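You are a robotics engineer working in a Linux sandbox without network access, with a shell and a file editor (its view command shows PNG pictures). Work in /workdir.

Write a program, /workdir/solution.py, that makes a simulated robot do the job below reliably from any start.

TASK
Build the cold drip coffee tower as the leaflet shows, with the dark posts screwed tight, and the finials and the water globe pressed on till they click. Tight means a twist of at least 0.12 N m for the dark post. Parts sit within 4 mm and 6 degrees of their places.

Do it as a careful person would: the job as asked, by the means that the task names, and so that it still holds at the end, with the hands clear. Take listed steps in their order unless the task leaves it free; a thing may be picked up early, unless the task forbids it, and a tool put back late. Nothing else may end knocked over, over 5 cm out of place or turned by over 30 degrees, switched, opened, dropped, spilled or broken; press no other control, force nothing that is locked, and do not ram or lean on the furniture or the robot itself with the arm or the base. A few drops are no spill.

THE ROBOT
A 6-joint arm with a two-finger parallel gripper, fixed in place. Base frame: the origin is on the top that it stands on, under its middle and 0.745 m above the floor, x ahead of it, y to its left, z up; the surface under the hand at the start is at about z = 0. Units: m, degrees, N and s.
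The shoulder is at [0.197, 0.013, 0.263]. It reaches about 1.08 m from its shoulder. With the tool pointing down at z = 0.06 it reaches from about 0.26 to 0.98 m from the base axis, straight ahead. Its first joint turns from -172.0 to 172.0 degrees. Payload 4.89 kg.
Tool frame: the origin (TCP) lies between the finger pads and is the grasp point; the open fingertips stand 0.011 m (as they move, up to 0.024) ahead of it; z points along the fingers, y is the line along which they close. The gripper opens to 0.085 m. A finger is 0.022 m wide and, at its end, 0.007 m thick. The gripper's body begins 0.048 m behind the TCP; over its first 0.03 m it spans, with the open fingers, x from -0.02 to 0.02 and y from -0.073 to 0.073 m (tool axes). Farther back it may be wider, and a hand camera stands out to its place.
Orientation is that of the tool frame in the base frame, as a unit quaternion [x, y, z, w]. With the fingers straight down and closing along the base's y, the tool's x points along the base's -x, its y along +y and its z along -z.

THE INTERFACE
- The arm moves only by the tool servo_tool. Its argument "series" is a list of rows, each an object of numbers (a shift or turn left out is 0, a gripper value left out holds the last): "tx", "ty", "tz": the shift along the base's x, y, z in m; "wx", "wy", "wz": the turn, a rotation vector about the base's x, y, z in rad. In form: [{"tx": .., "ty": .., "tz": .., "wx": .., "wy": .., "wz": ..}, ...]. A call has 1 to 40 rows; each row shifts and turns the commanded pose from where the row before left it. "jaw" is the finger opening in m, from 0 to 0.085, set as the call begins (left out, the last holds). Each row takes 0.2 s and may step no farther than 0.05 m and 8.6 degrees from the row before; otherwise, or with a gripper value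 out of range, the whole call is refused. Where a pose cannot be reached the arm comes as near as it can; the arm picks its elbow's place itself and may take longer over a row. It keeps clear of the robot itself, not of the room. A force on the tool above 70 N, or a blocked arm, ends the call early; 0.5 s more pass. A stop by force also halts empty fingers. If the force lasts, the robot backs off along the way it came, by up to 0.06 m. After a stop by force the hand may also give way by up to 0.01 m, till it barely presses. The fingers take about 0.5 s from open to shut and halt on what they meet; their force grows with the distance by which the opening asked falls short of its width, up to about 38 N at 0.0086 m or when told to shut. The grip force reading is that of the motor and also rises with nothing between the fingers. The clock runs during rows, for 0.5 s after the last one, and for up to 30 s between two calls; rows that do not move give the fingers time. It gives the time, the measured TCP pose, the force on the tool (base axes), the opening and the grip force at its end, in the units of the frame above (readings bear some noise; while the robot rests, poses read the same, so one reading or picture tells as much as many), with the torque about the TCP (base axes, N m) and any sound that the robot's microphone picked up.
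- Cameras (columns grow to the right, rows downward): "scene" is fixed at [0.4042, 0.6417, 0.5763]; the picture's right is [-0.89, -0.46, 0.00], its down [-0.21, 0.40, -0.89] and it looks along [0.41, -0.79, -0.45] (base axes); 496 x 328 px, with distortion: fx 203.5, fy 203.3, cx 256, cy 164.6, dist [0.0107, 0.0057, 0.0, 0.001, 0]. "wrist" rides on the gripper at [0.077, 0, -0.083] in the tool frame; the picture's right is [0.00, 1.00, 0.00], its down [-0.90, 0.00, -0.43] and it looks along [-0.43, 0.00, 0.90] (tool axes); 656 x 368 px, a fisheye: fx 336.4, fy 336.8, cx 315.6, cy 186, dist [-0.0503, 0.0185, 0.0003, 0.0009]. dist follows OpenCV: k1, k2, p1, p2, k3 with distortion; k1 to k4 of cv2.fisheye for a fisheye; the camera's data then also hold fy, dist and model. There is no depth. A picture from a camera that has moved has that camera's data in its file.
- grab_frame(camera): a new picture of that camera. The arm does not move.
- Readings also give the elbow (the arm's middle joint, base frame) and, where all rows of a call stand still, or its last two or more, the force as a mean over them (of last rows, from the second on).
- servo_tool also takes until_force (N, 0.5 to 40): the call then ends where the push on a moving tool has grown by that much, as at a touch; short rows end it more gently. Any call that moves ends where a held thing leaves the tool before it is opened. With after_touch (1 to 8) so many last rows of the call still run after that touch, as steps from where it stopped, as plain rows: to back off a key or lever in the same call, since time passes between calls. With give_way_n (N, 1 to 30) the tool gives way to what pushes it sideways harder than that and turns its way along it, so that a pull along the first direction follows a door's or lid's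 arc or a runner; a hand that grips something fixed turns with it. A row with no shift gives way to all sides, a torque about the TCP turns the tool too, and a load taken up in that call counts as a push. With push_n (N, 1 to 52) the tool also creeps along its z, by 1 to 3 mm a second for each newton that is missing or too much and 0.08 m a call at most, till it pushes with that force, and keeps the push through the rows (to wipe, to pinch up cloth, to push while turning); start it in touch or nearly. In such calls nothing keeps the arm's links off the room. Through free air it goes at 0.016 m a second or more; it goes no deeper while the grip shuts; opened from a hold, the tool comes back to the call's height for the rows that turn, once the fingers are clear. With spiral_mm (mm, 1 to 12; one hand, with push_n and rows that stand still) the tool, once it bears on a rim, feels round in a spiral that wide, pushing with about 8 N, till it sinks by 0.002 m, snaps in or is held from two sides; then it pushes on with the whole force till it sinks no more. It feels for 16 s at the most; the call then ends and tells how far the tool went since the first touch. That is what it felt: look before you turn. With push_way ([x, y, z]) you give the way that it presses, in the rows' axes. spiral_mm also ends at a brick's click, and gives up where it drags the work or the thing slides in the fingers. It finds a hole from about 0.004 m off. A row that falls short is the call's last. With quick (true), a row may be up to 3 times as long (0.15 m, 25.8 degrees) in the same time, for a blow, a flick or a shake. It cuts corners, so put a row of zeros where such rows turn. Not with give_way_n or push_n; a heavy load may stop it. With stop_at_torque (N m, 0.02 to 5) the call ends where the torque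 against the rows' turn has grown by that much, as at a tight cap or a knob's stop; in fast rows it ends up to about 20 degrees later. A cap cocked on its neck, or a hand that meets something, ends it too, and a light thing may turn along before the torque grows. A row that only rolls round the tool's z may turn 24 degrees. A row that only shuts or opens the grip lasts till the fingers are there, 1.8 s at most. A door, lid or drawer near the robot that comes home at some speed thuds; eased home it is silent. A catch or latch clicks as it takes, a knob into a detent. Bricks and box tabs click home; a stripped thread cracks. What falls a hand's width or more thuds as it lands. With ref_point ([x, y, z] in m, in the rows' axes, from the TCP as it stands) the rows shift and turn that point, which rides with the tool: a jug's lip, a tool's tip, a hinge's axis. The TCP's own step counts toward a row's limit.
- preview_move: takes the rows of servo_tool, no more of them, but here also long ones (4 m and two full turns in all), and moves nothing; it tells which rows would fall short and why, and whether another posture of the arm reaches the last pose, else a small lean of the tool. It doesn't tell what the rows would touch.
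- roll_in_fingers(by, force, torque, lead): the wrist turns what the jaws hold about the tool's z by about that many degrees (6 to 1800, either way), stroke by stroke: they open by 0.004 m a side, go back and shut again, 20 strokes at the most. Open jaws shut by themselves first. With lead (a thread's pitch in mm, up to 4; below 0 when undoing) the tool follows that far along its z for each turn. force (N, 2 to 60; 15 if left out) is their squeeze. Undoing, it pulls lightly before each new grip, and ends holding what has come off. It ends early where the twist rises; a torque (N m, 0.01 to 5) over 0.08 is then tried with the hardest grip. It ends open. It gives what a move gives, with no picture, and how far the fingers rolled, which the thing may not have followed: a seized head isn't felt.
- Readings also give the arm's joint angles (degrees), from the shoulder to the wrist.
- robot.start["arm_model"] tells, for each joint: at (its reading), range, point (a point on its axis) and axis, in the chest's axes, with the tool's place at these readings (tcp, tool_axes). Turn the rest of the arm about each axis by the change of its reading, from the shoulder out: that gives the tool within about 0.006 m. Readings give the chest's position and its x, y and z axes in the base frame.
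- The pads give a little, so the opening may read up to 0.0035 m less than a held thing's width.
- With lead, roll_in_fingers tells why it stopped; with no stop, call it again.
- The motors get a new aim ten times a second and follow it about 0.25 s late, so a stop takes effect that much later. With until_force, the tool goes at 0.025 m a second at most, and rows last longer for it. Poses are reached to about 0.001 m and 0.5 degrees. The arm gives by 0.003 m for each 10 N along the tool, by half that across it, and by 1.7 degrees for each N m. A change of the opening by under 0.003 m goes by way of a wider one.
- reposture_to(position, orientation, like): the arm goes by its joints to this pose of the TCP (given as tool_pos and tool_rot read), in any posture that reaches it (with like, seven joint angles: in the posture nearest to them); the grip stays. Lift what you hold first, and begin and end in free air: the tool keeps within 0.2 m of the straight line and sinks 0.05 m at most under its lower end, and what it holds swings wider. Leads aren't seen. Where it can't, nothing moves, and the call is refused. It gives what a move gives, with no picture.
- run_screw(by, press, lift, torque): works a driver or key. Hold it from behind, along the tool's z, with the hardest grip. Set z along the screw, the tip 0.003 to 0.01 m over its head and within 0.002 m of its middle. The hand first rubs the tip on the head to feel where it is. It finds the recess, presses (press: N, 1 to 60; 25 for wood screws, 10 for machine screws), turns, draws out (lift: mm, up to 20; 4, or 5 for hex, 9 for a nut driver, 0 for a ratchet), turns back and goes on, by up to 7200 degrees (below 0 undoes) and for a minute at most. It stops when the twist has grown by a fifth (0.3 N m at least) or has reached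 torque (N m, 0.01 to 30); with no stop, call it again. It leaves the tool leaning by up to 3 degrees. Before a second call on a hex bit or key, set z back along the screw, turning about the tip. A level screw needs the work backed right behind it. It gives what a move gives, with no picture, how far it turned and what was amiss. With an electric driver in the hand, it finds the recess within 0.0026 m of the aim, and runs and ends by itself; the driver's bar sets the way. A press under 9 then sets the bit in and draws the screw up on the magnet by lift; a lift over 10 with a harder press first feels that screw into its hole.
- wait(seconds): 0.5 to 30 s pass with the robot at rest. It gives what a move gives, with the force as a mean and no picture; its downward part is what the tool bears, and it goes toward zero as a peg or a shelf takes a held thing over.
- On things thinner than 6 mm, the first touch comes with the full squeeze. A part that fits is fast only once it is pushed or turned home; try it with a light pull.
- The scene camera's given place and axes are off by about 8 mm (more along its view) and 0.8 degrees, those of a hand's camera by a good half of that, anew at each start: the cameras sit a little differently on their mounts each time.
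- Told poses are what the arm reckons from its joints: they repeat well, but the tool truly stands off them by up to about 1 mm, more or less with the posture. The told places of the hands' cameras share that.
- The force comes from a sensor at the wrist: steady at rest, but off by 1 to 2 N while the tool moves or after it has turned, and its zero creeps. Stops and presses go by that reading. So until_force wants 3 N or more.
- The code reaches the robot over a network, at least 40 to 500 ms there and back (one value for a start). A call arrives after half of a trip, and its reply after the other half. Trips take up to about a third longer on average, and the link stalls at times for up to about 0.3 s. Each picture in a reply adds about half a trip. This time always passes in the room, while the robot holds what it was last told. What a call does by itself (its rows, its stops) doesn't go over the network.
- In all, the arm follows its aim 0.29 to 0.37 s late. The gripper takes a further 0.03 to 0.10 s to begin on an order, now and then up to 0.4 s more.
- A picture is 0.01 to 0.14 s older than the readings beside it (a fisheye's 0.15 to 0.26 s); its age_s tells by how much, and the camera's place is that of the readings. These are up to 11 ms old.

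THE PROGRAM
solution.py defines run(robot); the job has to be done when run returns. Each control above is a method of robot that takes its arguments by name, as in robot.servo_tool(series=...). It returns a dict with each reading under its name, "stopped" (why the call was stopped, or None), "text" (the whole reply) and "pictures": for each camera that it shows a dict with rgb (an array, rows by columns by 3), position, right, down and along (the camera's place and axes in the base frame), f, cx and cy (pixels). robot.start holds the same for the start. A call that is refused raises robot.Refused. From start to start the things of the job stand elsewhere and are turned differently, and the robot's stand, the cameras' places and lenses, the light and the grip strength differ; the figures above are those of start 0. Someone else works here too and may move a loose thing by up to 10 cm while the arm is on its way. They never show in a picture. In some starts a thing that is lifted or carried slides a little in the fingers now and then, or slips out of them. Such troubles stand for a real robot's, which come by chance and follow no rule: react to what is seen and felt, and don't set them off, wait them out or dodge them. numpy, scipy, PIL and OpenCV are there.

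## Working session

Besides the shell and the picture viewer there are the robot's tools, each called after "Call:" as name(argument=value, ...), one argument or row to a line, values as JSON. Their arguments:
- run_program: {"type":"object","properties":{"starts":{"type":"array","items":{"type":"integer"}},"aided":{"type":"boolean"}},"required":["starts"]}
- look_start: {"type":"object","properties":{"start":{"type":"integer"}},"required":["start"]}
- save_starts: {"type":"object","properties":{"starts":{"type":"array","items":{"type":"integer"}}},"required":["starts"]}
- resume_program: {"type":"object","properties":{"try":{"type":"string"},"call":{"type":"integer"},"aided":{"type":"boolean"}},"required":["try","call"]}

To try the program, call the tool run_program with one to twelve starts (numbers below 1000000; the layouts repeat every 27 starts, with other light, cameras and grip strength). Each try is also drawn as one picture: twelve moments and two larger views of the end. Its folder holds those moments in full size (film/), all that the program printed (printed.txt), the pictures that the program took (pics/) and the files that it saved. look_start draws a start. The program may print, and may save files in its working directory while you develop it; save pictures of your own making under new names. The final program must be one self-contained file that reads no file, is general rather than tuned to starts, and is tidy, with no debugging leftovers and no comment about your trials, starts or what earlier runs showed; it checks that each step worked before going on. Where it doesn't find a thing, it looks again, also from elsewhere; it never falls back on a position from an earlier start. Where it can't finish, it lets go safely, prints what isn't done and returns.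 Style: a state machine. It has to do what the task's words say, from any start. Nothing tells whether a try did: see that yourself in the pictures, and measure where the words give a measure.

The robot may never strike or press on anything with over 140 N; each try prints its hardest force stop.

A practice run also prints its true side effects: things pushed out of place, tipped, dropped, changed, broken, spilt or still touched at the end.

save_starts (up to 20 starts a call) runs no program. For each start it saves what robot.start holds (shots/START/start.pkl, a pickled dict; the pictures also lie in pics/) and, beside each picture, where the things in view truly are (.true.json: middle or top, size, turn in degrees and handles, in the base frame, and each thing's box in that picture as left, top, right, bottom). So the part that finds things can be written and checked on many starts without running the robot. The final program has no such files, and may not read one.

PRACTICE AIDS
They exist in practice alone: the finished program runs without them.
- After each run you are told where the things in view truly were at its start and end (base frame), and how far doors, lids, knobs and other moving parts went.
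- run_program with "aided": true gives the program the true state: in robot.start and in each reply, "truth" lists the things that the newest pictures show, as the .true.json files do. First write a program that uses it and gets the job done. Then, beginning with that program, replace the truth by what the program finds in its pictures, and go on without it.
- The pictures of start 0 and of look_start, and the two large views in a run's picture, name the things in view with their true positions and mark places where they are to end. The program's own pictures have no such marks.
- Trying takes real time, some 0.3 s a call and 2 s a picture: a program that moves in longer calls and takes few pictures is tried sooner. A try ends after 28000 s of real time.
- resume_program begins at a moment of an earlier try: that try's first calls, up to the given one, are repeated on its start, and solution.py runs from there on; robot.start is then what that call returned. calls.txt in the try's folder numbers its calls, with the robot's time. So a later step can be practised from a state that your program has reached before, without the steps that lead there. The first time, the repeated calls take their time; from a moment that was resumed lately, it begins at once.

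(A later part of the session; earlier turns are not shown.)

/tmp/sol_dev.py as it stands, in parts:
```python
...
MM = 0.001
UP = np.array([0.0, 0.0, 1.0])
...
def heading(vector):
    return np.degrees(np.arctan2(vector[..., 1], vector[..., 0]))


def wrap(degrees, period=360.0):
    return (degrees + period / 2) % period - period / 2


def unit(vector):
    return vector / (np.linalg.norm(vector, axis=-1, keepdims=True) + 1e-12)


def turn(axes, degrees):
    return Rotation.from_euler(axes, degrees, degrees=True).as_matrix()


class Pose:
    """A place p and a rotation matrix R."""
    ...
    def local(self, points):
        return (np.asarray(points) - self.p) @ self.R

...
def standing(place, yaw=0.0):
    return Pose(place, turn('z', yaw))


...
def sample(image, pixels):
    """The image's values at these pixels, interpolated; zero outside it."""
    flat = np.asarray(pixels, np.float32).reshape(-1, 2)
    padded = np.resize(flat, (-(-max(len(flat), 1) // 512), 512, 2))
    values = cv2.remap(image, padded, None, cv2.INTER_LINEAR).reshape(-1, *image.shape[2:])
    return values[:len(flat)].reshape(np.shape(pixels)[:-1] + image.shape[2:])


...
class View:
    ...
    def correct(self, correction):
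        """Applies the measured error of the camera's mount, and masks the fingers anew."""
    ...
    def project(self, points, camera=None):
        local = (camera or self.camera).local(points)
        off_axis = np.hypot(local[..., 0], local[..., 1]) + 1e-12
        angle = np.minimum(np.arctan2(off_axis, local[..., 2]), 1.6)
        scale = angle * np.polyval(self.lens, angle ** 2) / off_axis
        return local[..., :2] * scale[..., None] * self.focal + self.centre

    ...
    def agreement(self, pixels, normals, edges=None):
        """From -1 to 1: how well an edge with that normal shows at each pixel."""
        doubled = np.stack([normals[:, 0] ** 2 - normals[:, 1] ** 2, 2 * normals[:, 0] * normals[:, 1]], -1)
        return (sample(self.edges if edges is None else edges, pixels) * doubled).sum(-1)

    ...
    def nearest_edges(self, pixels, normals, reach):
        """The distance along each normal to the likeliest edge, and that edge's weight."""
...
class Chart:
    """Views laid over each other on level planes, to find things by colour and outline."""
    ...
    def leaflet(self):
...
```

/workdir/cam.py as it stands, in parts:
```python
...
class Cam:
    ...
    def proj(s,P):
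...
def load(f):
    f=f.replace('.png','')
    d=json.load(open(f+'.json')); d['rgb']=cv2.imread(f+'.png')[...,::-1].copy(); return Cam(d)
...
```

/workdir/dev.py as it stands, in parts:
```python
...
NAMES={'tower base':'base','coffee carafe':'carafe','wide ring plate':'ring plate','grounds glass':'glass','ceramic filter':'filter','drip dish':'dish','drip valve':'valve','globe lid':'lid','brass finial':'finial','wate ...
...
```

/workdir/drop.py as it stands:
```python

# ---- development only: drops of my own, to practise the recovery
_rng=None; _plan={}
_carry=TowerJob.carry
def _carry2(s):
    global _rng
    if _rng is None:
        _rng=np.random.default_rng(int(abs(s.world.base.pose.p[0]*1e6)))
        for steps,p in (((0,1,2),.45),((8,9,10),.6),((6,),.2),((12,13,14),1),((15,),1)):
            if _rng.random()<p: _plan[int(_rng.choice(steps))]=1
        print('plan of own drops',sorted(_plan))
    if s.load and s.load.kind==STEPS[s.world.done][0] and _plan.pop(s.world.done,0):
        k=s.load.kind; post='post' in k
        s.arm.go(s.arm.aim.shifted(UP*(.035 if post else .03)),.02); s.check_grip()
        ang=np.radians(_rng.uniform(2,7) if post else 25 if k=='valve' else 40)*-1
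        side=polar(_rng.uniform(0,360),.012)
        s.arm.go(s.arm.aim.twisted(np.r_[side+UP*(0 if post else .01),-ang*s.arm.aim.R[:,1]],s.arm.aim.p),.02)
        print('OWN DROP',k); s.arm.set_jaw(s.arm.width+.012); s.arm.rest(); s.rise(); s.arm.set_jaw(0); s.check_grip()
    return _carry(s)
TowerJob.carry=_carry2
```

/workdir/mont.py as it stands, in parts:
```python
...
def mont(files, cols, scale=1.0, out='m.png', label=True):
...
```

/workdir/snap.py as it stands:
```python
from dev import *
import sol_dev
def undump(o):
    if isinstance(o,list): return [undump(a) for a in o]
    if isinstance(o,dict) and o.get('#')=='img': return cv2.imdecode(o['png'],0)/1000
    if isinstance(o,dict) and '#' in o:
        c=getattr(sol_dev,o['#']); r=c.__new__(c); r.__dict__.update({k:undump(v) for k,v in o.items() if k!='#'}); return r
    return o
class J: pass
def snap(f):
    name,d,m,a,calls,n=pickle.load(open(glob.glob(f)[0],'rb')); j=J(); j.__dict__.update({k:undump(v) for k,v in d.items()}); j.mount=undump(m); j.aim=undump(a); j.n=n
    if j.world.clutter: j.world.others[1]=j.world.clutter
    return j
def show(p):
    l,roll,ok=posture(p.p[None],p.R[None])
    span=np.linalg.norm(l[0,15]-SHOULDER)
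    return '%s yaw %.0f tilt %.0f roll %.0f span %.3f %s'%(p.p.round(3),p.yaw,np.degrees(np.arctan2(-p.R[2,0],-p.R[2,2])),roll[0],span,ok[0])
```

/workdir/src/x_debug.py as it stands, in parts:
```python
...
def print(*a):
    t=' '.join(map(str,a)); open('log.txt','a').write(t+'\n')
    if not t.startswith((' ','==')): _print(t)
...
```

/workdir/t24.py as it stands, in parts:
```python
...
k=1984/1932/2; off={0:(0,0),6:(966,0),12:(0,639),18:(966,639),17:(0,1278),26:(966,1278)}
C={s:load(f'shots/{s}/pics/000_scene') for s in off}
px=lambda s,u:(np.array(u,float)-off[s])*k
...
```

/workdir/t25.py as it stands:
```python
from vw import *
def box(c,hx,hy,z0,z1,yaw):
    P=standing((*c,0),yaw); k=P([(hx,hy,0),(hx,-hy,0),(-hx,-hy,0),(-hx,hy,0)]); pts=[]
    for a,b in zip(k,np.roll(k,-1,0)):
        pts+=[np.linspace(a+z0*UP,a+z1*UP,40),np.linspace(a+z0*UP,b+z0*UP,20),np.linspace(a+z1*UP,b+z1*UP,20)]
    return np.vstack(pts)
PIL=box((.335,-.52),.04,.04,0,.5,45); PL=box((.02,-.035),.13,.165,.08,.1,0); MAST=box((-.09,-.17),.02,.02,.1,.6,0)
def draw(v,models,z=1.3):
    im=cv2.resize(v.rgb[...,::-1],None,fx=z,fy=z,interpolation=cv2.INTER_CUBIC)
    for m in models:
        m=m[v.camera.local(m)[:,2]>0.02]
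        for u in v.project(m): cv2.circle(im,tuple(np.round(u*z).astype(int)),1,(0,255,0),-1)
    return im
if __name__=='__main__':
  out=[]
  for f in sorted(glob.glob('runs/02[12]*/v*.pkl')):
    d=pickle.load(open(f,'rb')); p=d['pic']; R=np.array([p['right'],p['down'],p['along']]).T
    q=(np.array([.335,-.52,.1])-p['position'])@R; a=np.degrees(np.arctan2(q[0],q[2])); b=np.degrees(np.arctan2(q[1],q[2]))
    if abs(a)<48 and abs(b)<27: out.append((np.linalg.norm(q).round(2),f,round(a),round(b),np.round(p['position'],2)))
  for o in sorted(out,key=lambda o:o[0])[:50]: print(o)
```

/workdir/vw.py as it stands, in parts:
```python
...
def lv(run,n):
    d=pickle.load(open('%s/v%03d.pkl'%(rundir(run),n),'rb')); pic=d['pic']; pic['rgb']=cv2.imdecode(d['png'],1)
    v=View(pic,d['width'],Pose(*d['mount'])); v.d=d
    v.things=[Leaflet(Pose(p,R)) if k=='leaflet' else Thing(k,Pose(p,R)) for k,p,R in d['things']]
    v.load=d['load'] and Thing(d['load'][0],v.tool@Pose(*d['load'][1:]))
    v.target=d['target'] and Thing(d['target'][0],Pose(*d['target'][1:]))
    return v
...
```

View /workdir/pics/m1.png

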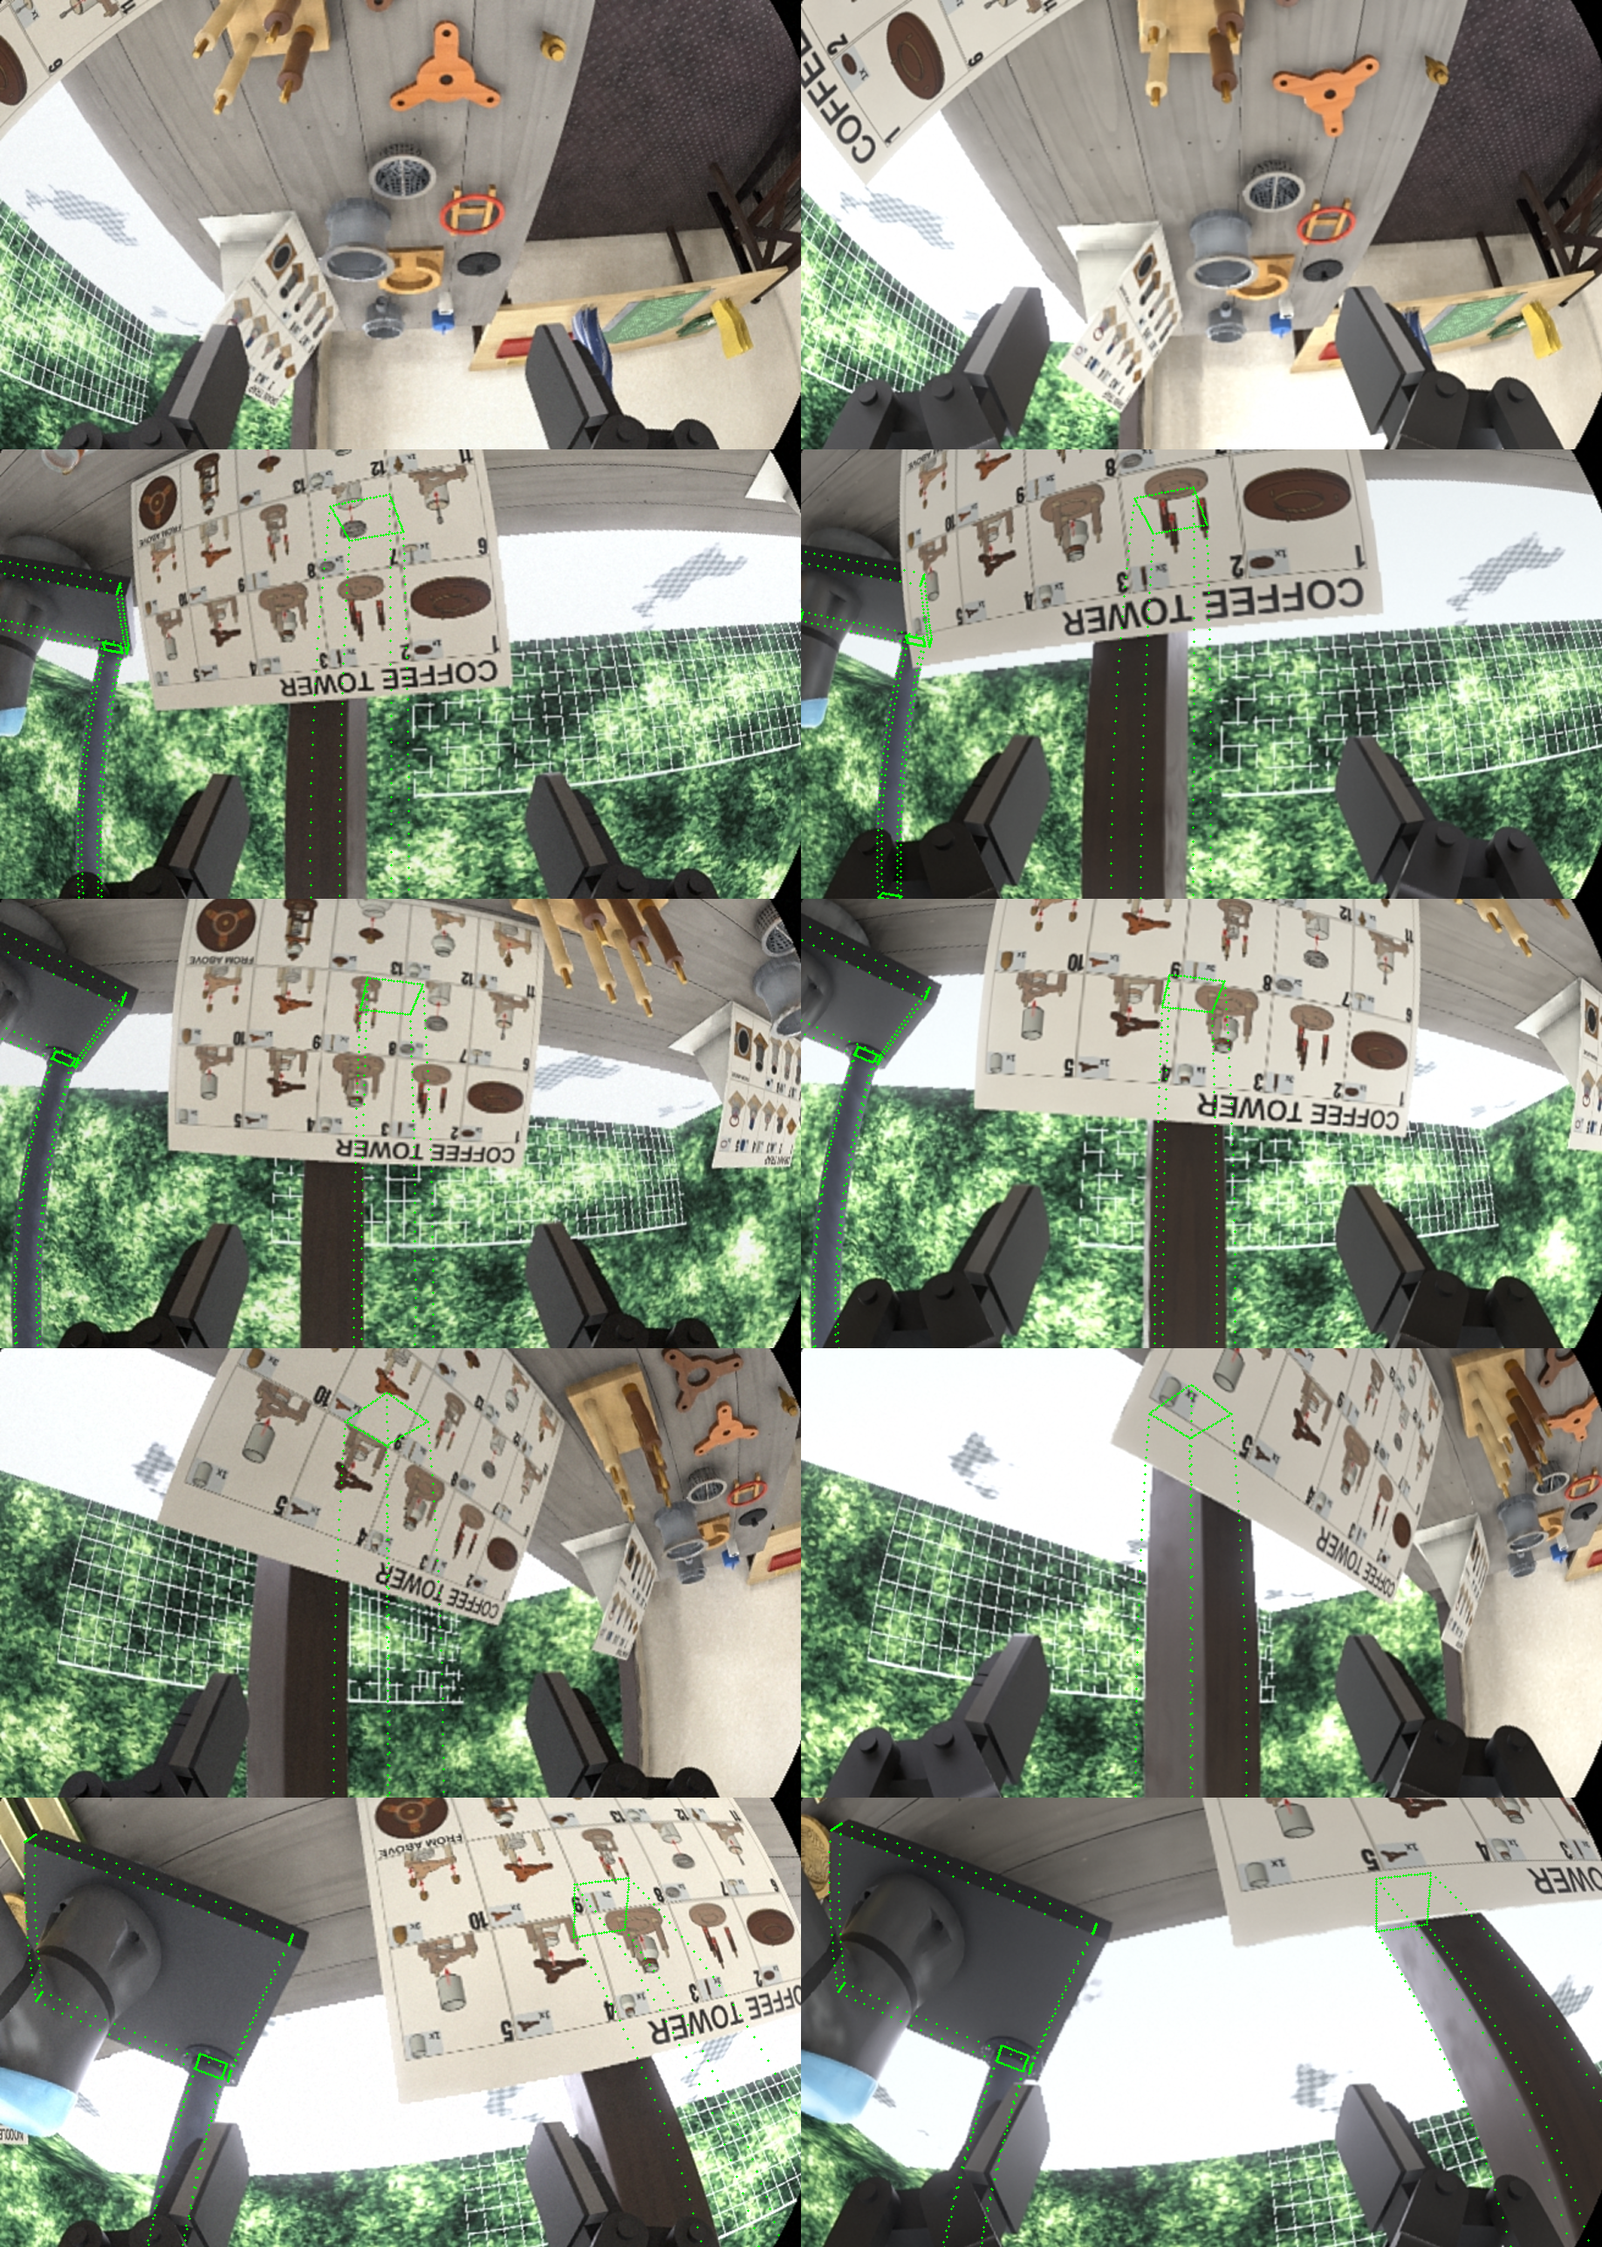

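```bash
cd /workdir; cat > t26.py <<'E'
from t25 import *
def score(v,c,h,yaw=45):
    k=standing((*c,0),yaw)([(h,h,0),(h,-h,0),(-h,-h,0),(-h,h,0)]); a=heading(k-v.camera.p); a=wrap(a-a[0]); s=0
    for e in (k[a.argmax()],k[a.argmin()]):
        P=e+np.linspace(.28,.45,20)[:,None]*UP; px=v.project(P); al=v.project(P+MM*UP)-px
        s+=v.agreement(px,unit(al)[:,::-1]*[1,-1],v.soft_edges).mean()
    return s
for s in (12,19,20):
    vs=[lv('023_start%d'%s,n) for n in (12,13,14)]
    best=max(((sum(score(v,(x,y),h) for v in vs),x,y,h) for x in np.arange(.2,.42,.005) for y in np.arange(-.6,-.44,.005) for h in (.04,.045)))
    lf=[t for t in vs[0].things if t.kind=='leaflet'][0]
    print(s,np.round(best,3),'leaflet',lf.pose.p.round(3),lf.pose.yaw,'pillar in leaflet',lf.pose.local([*best[1:3],0]).round(3),'table axes',(np.array([*best[1:3],0])@turn('z',-45)).round(3),[(t['name'],t['centre']) for n in (1,2,11,12) for t in lv('023_start%d'%s,n).d['truth'] if t['name'] in('long chute','leaflet')])
E
python t26.py; python - <<'E'
from vw import *
import collections
for d in sorted(glob.glob('runs/02[12]*')):
    S=set()
    for f in sorted(glob.glob(d+'/v*.pkl')):
        x=pickle.load(open(f,'rb'))
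        for t in x['truth'] or []:
            if t['name'] not in NAMES and not any(k in t['name'] for k in('post','valve')): S.add((t['name'],tuple(t['centre'][:2])))
    lf=[(p.round(3),round(float(Pose(p,R).yaw))) for k,p,R in x['things'] if k=='leaflet']
    print(d,lf,[s for s in sorted(S) if s[0] in('long chute','leaflet')],len(S))
E
```

```text
12 [ 2.287  0.235 -0.525  0.04 ] leaflet [ 0.426 -0.344  0.   ] 44.0 pillar in leaflet [-0.263  0.002  0.   ] table axes [ 0.537 -0.205  0.   ] []
19 [ 2.427  0.345 -0.485  0.04 ] leaflet [ 0.548 -0.292  0.   ] 44.0 pillar in leaflet [-0.28   0.002  0.   ] table axes [ 0.587 -0.099  0.   ] []
20 [ 2.533  0.235 -0.525  0.04 ] leaflet [ 0.454 -0.356  0.   ] 44.0 pillar in leaflet [-0.275  0.031  0.   ] table axes [ 0.537 -0.205  0.   ] []
runs/021_start10 [(array([ 0.506, -0.272,  0.   ]), 46)] [] 0
runs/021_start12 [(array([ 0.438, -0.346,  0.   ]), 44)] [] 0
runs/021_start13 [(array([ 0.564, -0.3  ,  0.   ]), 46)] [] 0
runs/021_start14 [(array([ 0.586, -0.354,  0.   ]), 44)] [] 0
runs/021_start15 [(array([ 0.542, -0.308,  0.   ]), 44)] [] 0
runs/021_start16 [(array([ 0.468, -0.236,  0.   ]), 44)] [] 0
runs/021_start2 [(array([ 0.544, -0.312,  0.   ]), 46)] [] 0
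runs/021_start3 [(array([ 0.54 , -0.302,  0.   ]), 46)] [] 0
runs/021_start4 [(array([ 0.564, -0.304,  0.   ]), 44)] [] 0
runs/021_start6 [(array([ 0.502, -0.27 ,  0.   ]), 44)] [] 0
runs/021_start7 [(array([ 0.454, -0.204,  0.   ]), 46)] [] 0
runs/021_start9 [(array([ 0.544, -0.312,  0.   ]), 44)] [] 0
runs/022_start12 [(array([ 0.438, -0.348,  0.   ]), 44)] [] 0
runs/022_start15 [(array([ 0.544, -0.31 ,  0.   ]), 44)] [] 0
runs/022_start17 [(array([ 0.544, -0.312,  0.   ]), 44)] [] 0
runs/022_start18 [(array([ 0.592, -0.326,  0.   ]), 46)] [] 0
runs/022_start19 [(array([ 0.546, -0.294,  0.   ]), 44)] [] 0
runs/022_start20 [(array([ 0.45 , -0.356,  0.   ]), 44)] [] 0
runs/022_start21 [(array([ 0.546, -0.312,  0.   ]), 44)] [] 0
runs/022_start4 [(array([ 0.564, -0.302,  0.   ]), 44)] [] 0
```

```bash
cd /workdir; python - <<'E'
from t25 import *
import cam
ims=[]
for s in list(range(29))+[54]:
    c=cam.load(f'shots/{s}/pics/000_scene'); im=c.rgb[...,::-1].copy()
    for m,col in((box((.345,-.485),.04,.04,0,.7,45),(0,255,0)),(box((.235,-.525),.04,.04,0,.7,45),(0,0,255))):
        m=m[(m-c.pos)@c.R[:,2]>.05]
        for u in c.proj(m):
            if abs(u).max()<2000: cv2.circle(im,tuple(np.round(u).astype(int)),0,col,-1)
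    q=c.proj(np.array([.3,-.5,.25])); x0=int(np.clip(q[0]-100,0,296)); im=cv2.resize(im[:200,x0:x0+200],None,fx=1.5,fy=1.5)
    cv2.putText(im,str(s),(5,25),0,.8,(0,255,255),2); ims.append(im)
mont(ims,6,1,'pics/m1.png')
E
```

```text
(no output)
```

View /workdir/pics/m1.png

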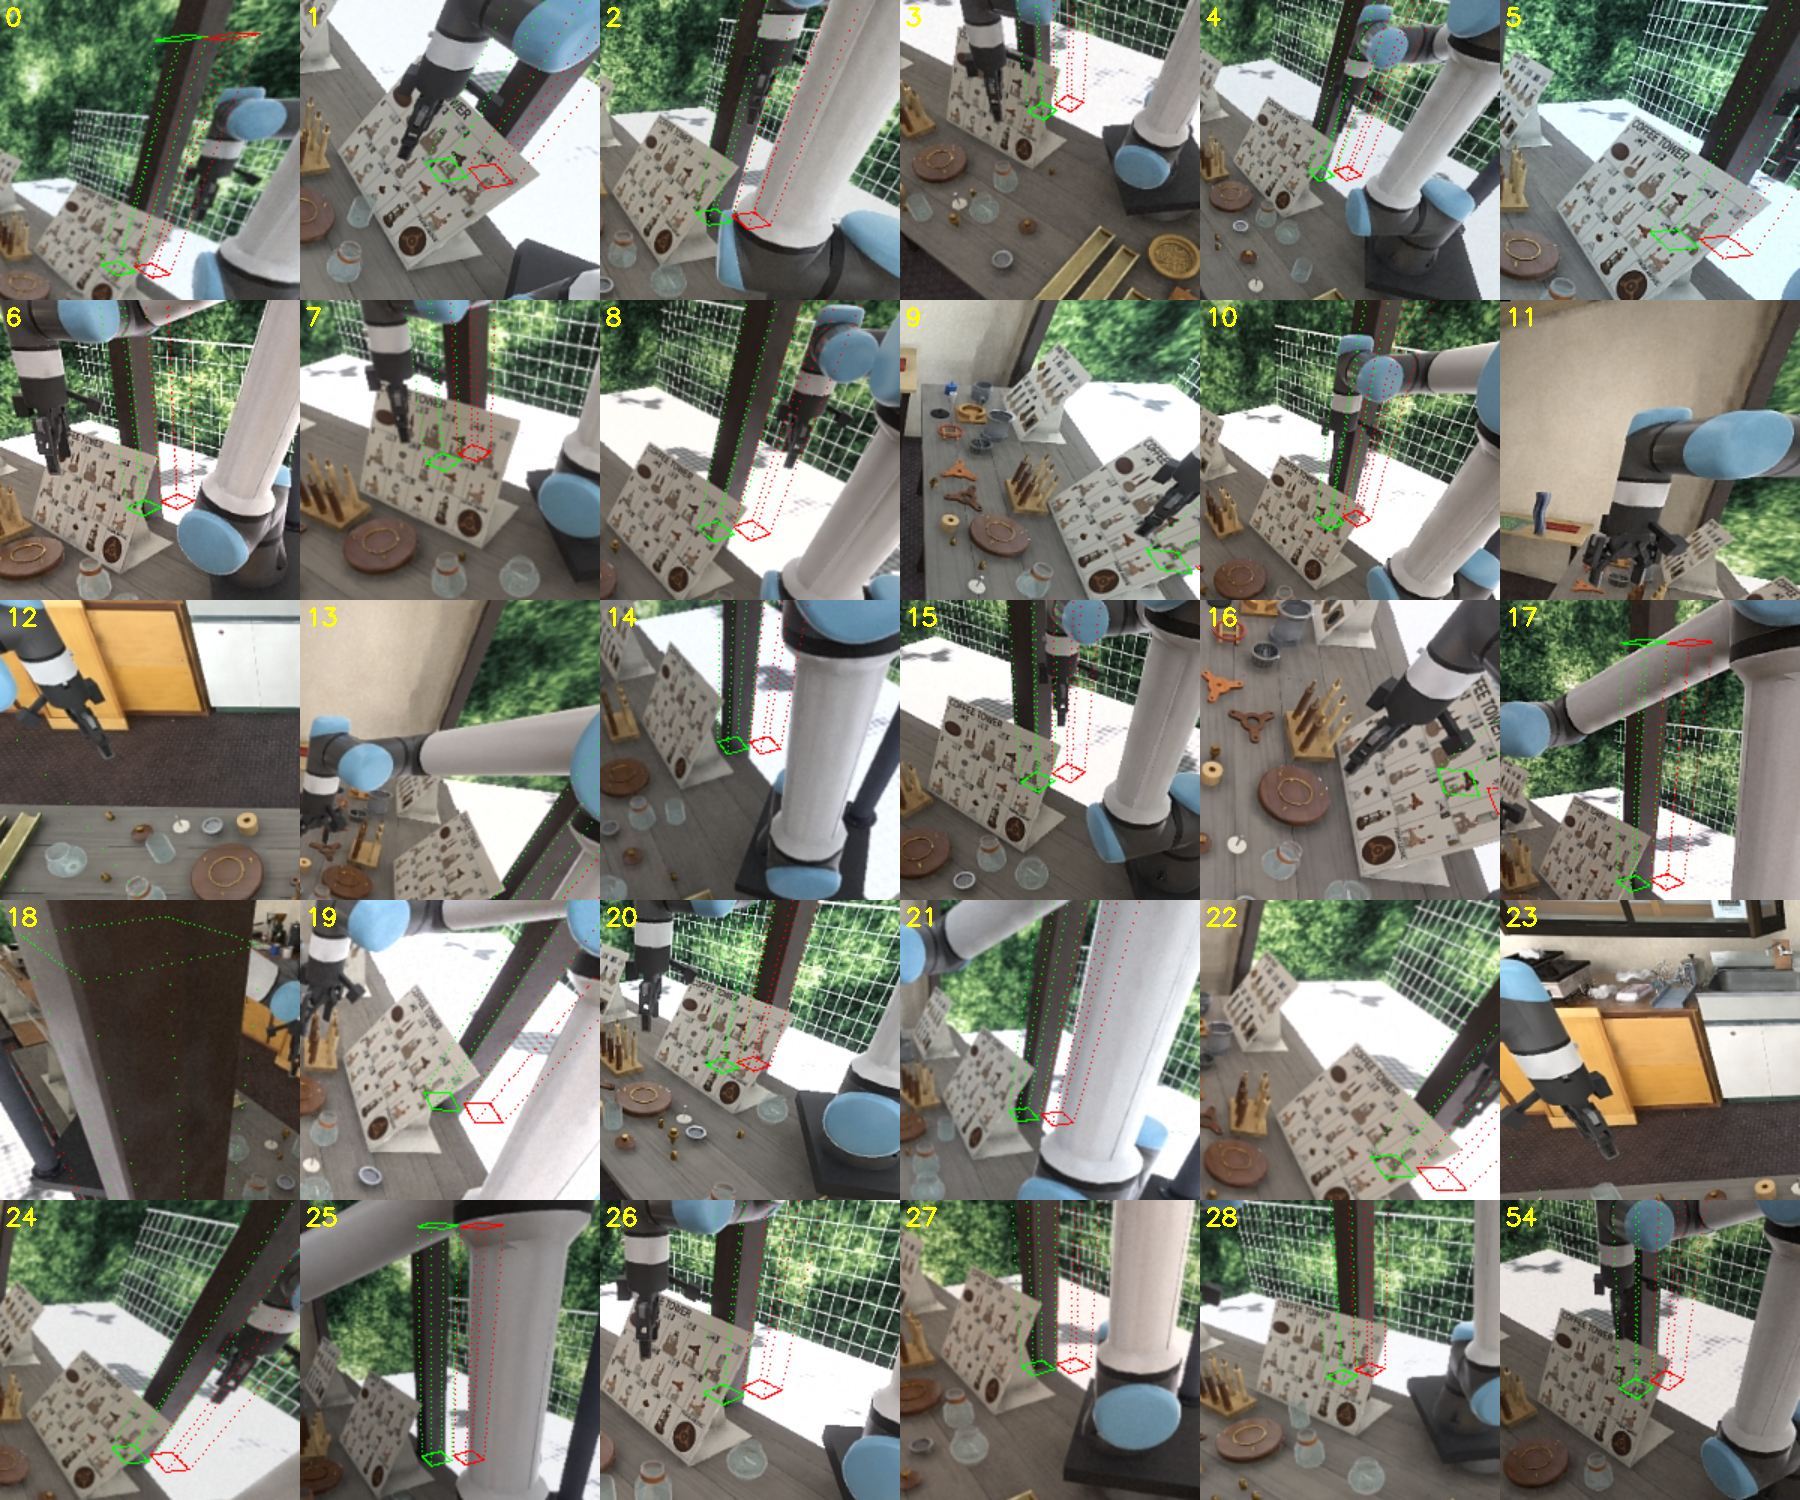

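```bash
cd /workdir
python vw.py 022_start20 74 93 90 92 z=1.4; grep -n "step 5 glass" -A22 runs/022_start12/log.txt | cut -c1-250
```

```text
86:== step 5 glass [0.493 -0.042 0.000] tilt -0 skew 0   call 173 t 615.0
87-    fit v35 glass x1 dof2 score 0.86 n290 d[0.3 0.2 0.0] r[0.0 0.0 0.0] err[1.3 0.4 0.0]
88-    fit v35 glass x1 dof2 score 0.86 n290 d[0.3 0.2 0.0] r[0.0 0.0 0.0] err[1.3 0.4 0.0]
89-    feel 6 from [-0.5 -0.7 38.8] to [-0.1 -0.1 -0.6] F [0.1, -0.2, -0.5] w 0.0736
90-    fit v36 glass x1 dof2 score 0.85 n190 d[-0.1 0.2 0.0] r[0.0 0.0 0.0] err[1.3 -0.4 0.0]
91-    gripped 0.0495 40.9 load [-0.0 0.7 67.5]
92-   ! servo_tool thud stopped in row 7: the held thing left the tool; the commanded pose is now the measured one  [-0.3, 0.3, -0.5] 0.0
93-CARRY: the glass is not in the fingers
94-   RECOVER call 185 t 634.2
95-   SURVEY call 186 t 635.9
96-    fit v37 base x6 dof3 score 0.72 n4103 d[0.1 0.7 0.0] r[0.0 0.0 -0.2] err[1.1 -0.5 -4.5]
97-   found 13 of 13 [('glass', 0.9)] [('glass', '[0.435 -0.131 0.026]', 90, 55, 0.9)] mount [-0.8 -7.3 5.3]
98-   INSPECT call 202 t 657.8
99-    fit v37 base x6 dof3 score 0.73 n6527 d[0.0 0.1 0.0] r[0.0 0.0 0.0] err[1.1 -0.6 -4.5]
100-   found 13 of 13 [] [('glass', '[0.437 -0.126 0.026]', 90, -113, 1.12)] mount [-0.8 -7.3 5.3]
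101:== step 5 glass [0.451 -0.093 0.026] tilt -66 skew 0 spot [0.450 -0.095 0.000] lean 0 LYING 90 call 214 t 683.8
102-    fit v46 glass x1 dof3 score 0.74 n290 d[-1.3 0.5 0.0] r[0.0 0.0 -0.4] err[-0.4 -1.5 1.2]
103-    fit v46 glass x1 dof3 score 0.74 n290 d[-1.3 0.5 0.0] r[0.0 0.0 -0.5] err[-0.4 -1.5 1.2]
104-    feel 6 from [-0.3 -0.3 38.4] to [-0.5 -0.0 -0.0] F [0.0, 0.3, 0.0] w 0.0653
105-Traceback (most recent call last):
106-  File "solution.py", line 1951, in run
107-    j.run()
108-    ~~~~~^^
109-  File "solution.py", line 1519, in run
110-    state = getattr(self, state.name.lower())()
111-  File "solution.py", line 1939, in g
112-    r=f(s)
113-  File "solution.py", line 1698, in grasp
114-    for angle in np.linspace(0, grasp.skew, 1 + abs(grasp.skew) // 6)]
115-                 ~~~~~~~~~~~^^^^^^^^^^^^^^^^^^^^^^^^^^^^^^^^^^^^^^^^^
117-    num = operator.index(num)
118-TypeError: 'float' object cannot be interpreted as an integer
119-
120-real time 620 cpu 35 calls 224
```

View /workdir/pics/m1.png

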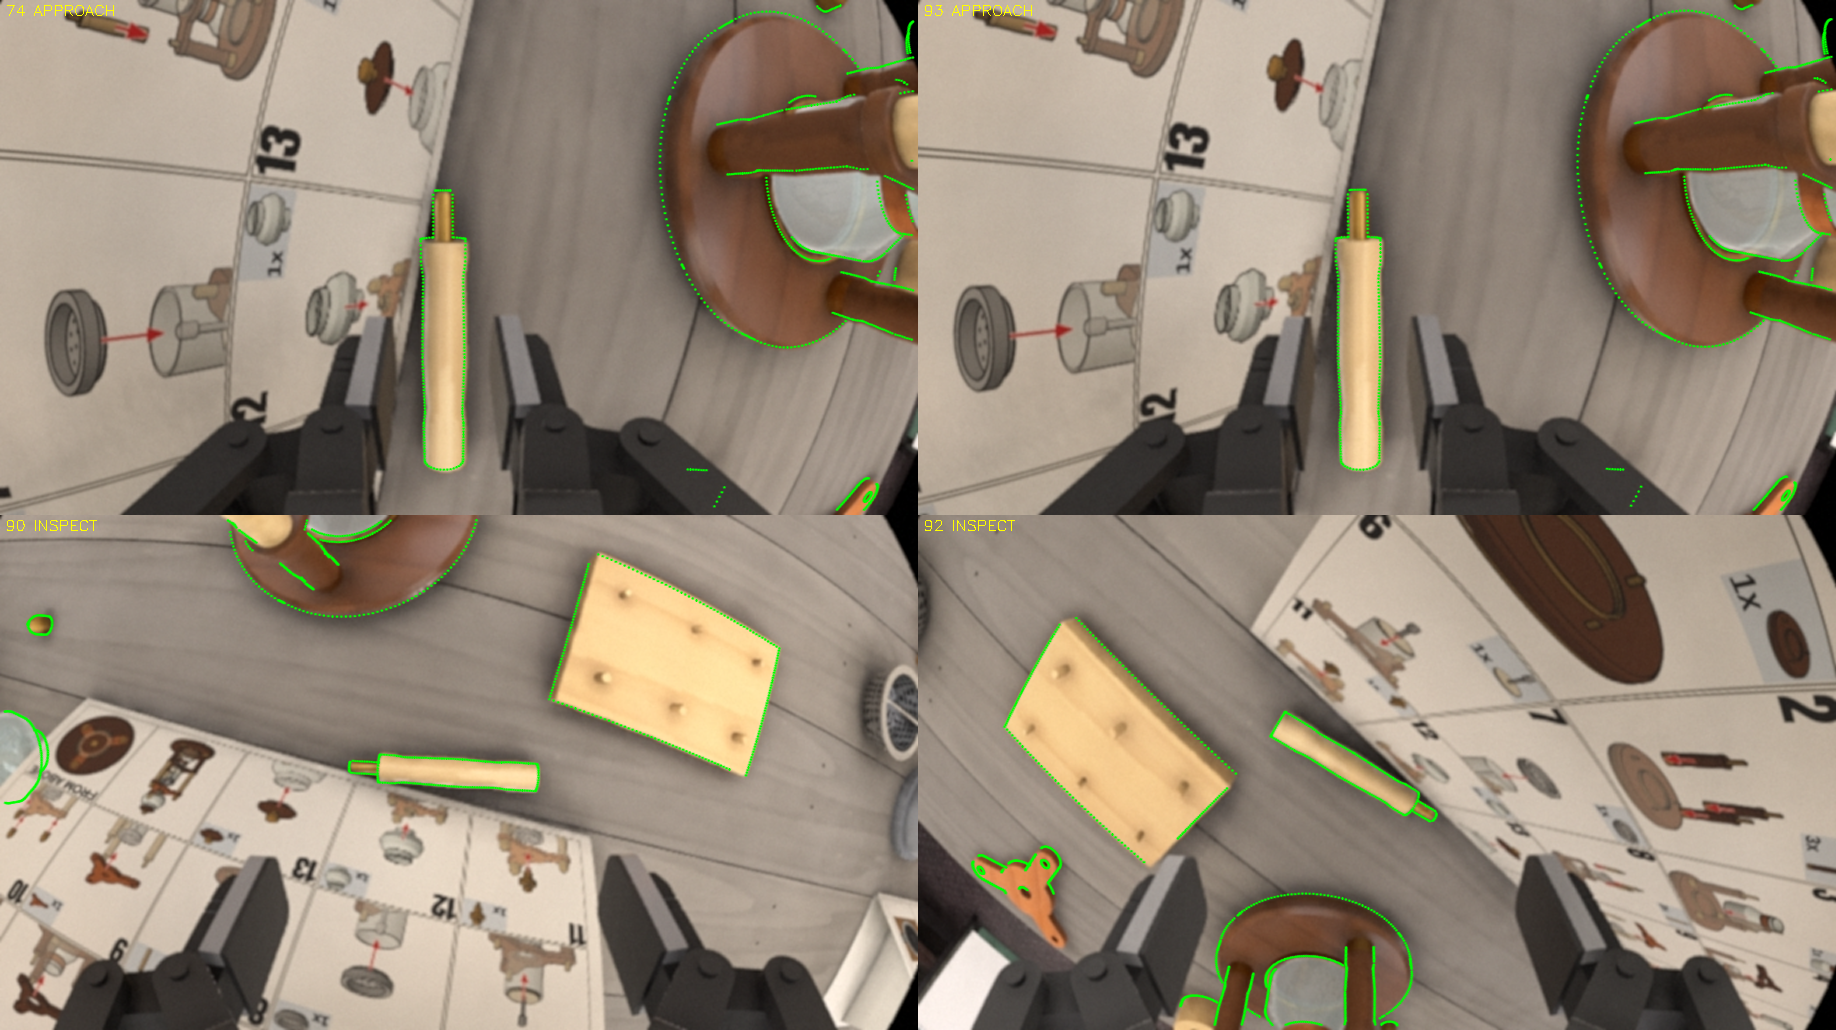

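```bash
cd /workdir; cat > t27.py <<'E'
from t25 import *
from scipy.optimize import minimize
def edges(x):
    P=standing((x[0],x[1],0),x[2]); w,d,h,z0=x[3:7]
    k=P([(0,-w,z0),(0,w,z0),(-d,w,h),(-d,-w,h)])
    return [np.linspace(a,b,60) for a,b in zip(k,np.roll(k,-1,0))]
def res(x,vs,obs=None,reach=6):
    out=[];O=[]
    for v in vs:
        for P in edges(x):
            px=v.project(P)
            if obs is None:
                n=unit(np.gradient(px,axis=0))[:,::-1]*[1,-1]; o,w=v.nearest_edges(px,n,reach); w=w*(sample(v.free,px)>.99); O.append((px+o[:,None]*n,n,w))
            else:
                q,n,w=obs[len(out)]; out.append(((px-q)*n).sum(1)*np.sqrt(w))
    return O if obs is None else np.concatenate(out)
for s in (12,19,20):
    vs=[lv('023_start%d'%s,n) for n in range(1,16)]
    if s==20: vs+=[lv('022_start20',n) for n in (74,90,91,92)]
    for v in vs[:10]: v.correct(Pose(*vs[12].d['mount']))
    lf=Chart(vs[:5]).leaflet(); x=np.array([*lf.pose.p[:2],45,.21,.16,.25,0.002]); print(lf.pose.p,lf.pose.yaw)
    for reach in (12,10,8,6,4,3,2,2):
        O=res(x,vs,None,reach); x=least_squares(lambda x:res(x,vs,O),x,loss='cauchy',f_scale=reach/4,x_scale=[1,1,100,1,1,1,1]).x
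    print(s,x.round(4),lf.pose.local([*x[:2],0]))
mont([draw(v,edges(x),1.2) for v in (vs[2],vs[4],vs[11],vs[12],vs[15],vs[16])],2,1,'pics/m1.png')
E
python t27.py
```

```text
[ 0.436 -0.346  0.   ] 44.0
12 [ 4.37400e-01 -3.40900e-01  4.49208e+01  2.10100e-01  1.50400e-01
  2.65100e-01  4.60000e-03] [0.00455539 0.00270963 0.        ]
[ 0.546 -0.294  0.   ] 44.0
19 [ 5.466e-01 -2.917e-01  4.492e+01  2.101e-01  1.499e-01  2.654e-01
  4.900e-03] [0.00203276 0.00123138 0.        ]
[ 0.45  -0.356  0.   ] 44.0
20 [ 4.50600e-01 -3.51500e-01  4.45298e+01  2.10200e-01  1.48600e-01
  2.65500e-01  3.70000e-03] [0.00358046 0.00280343 0.        ]
```

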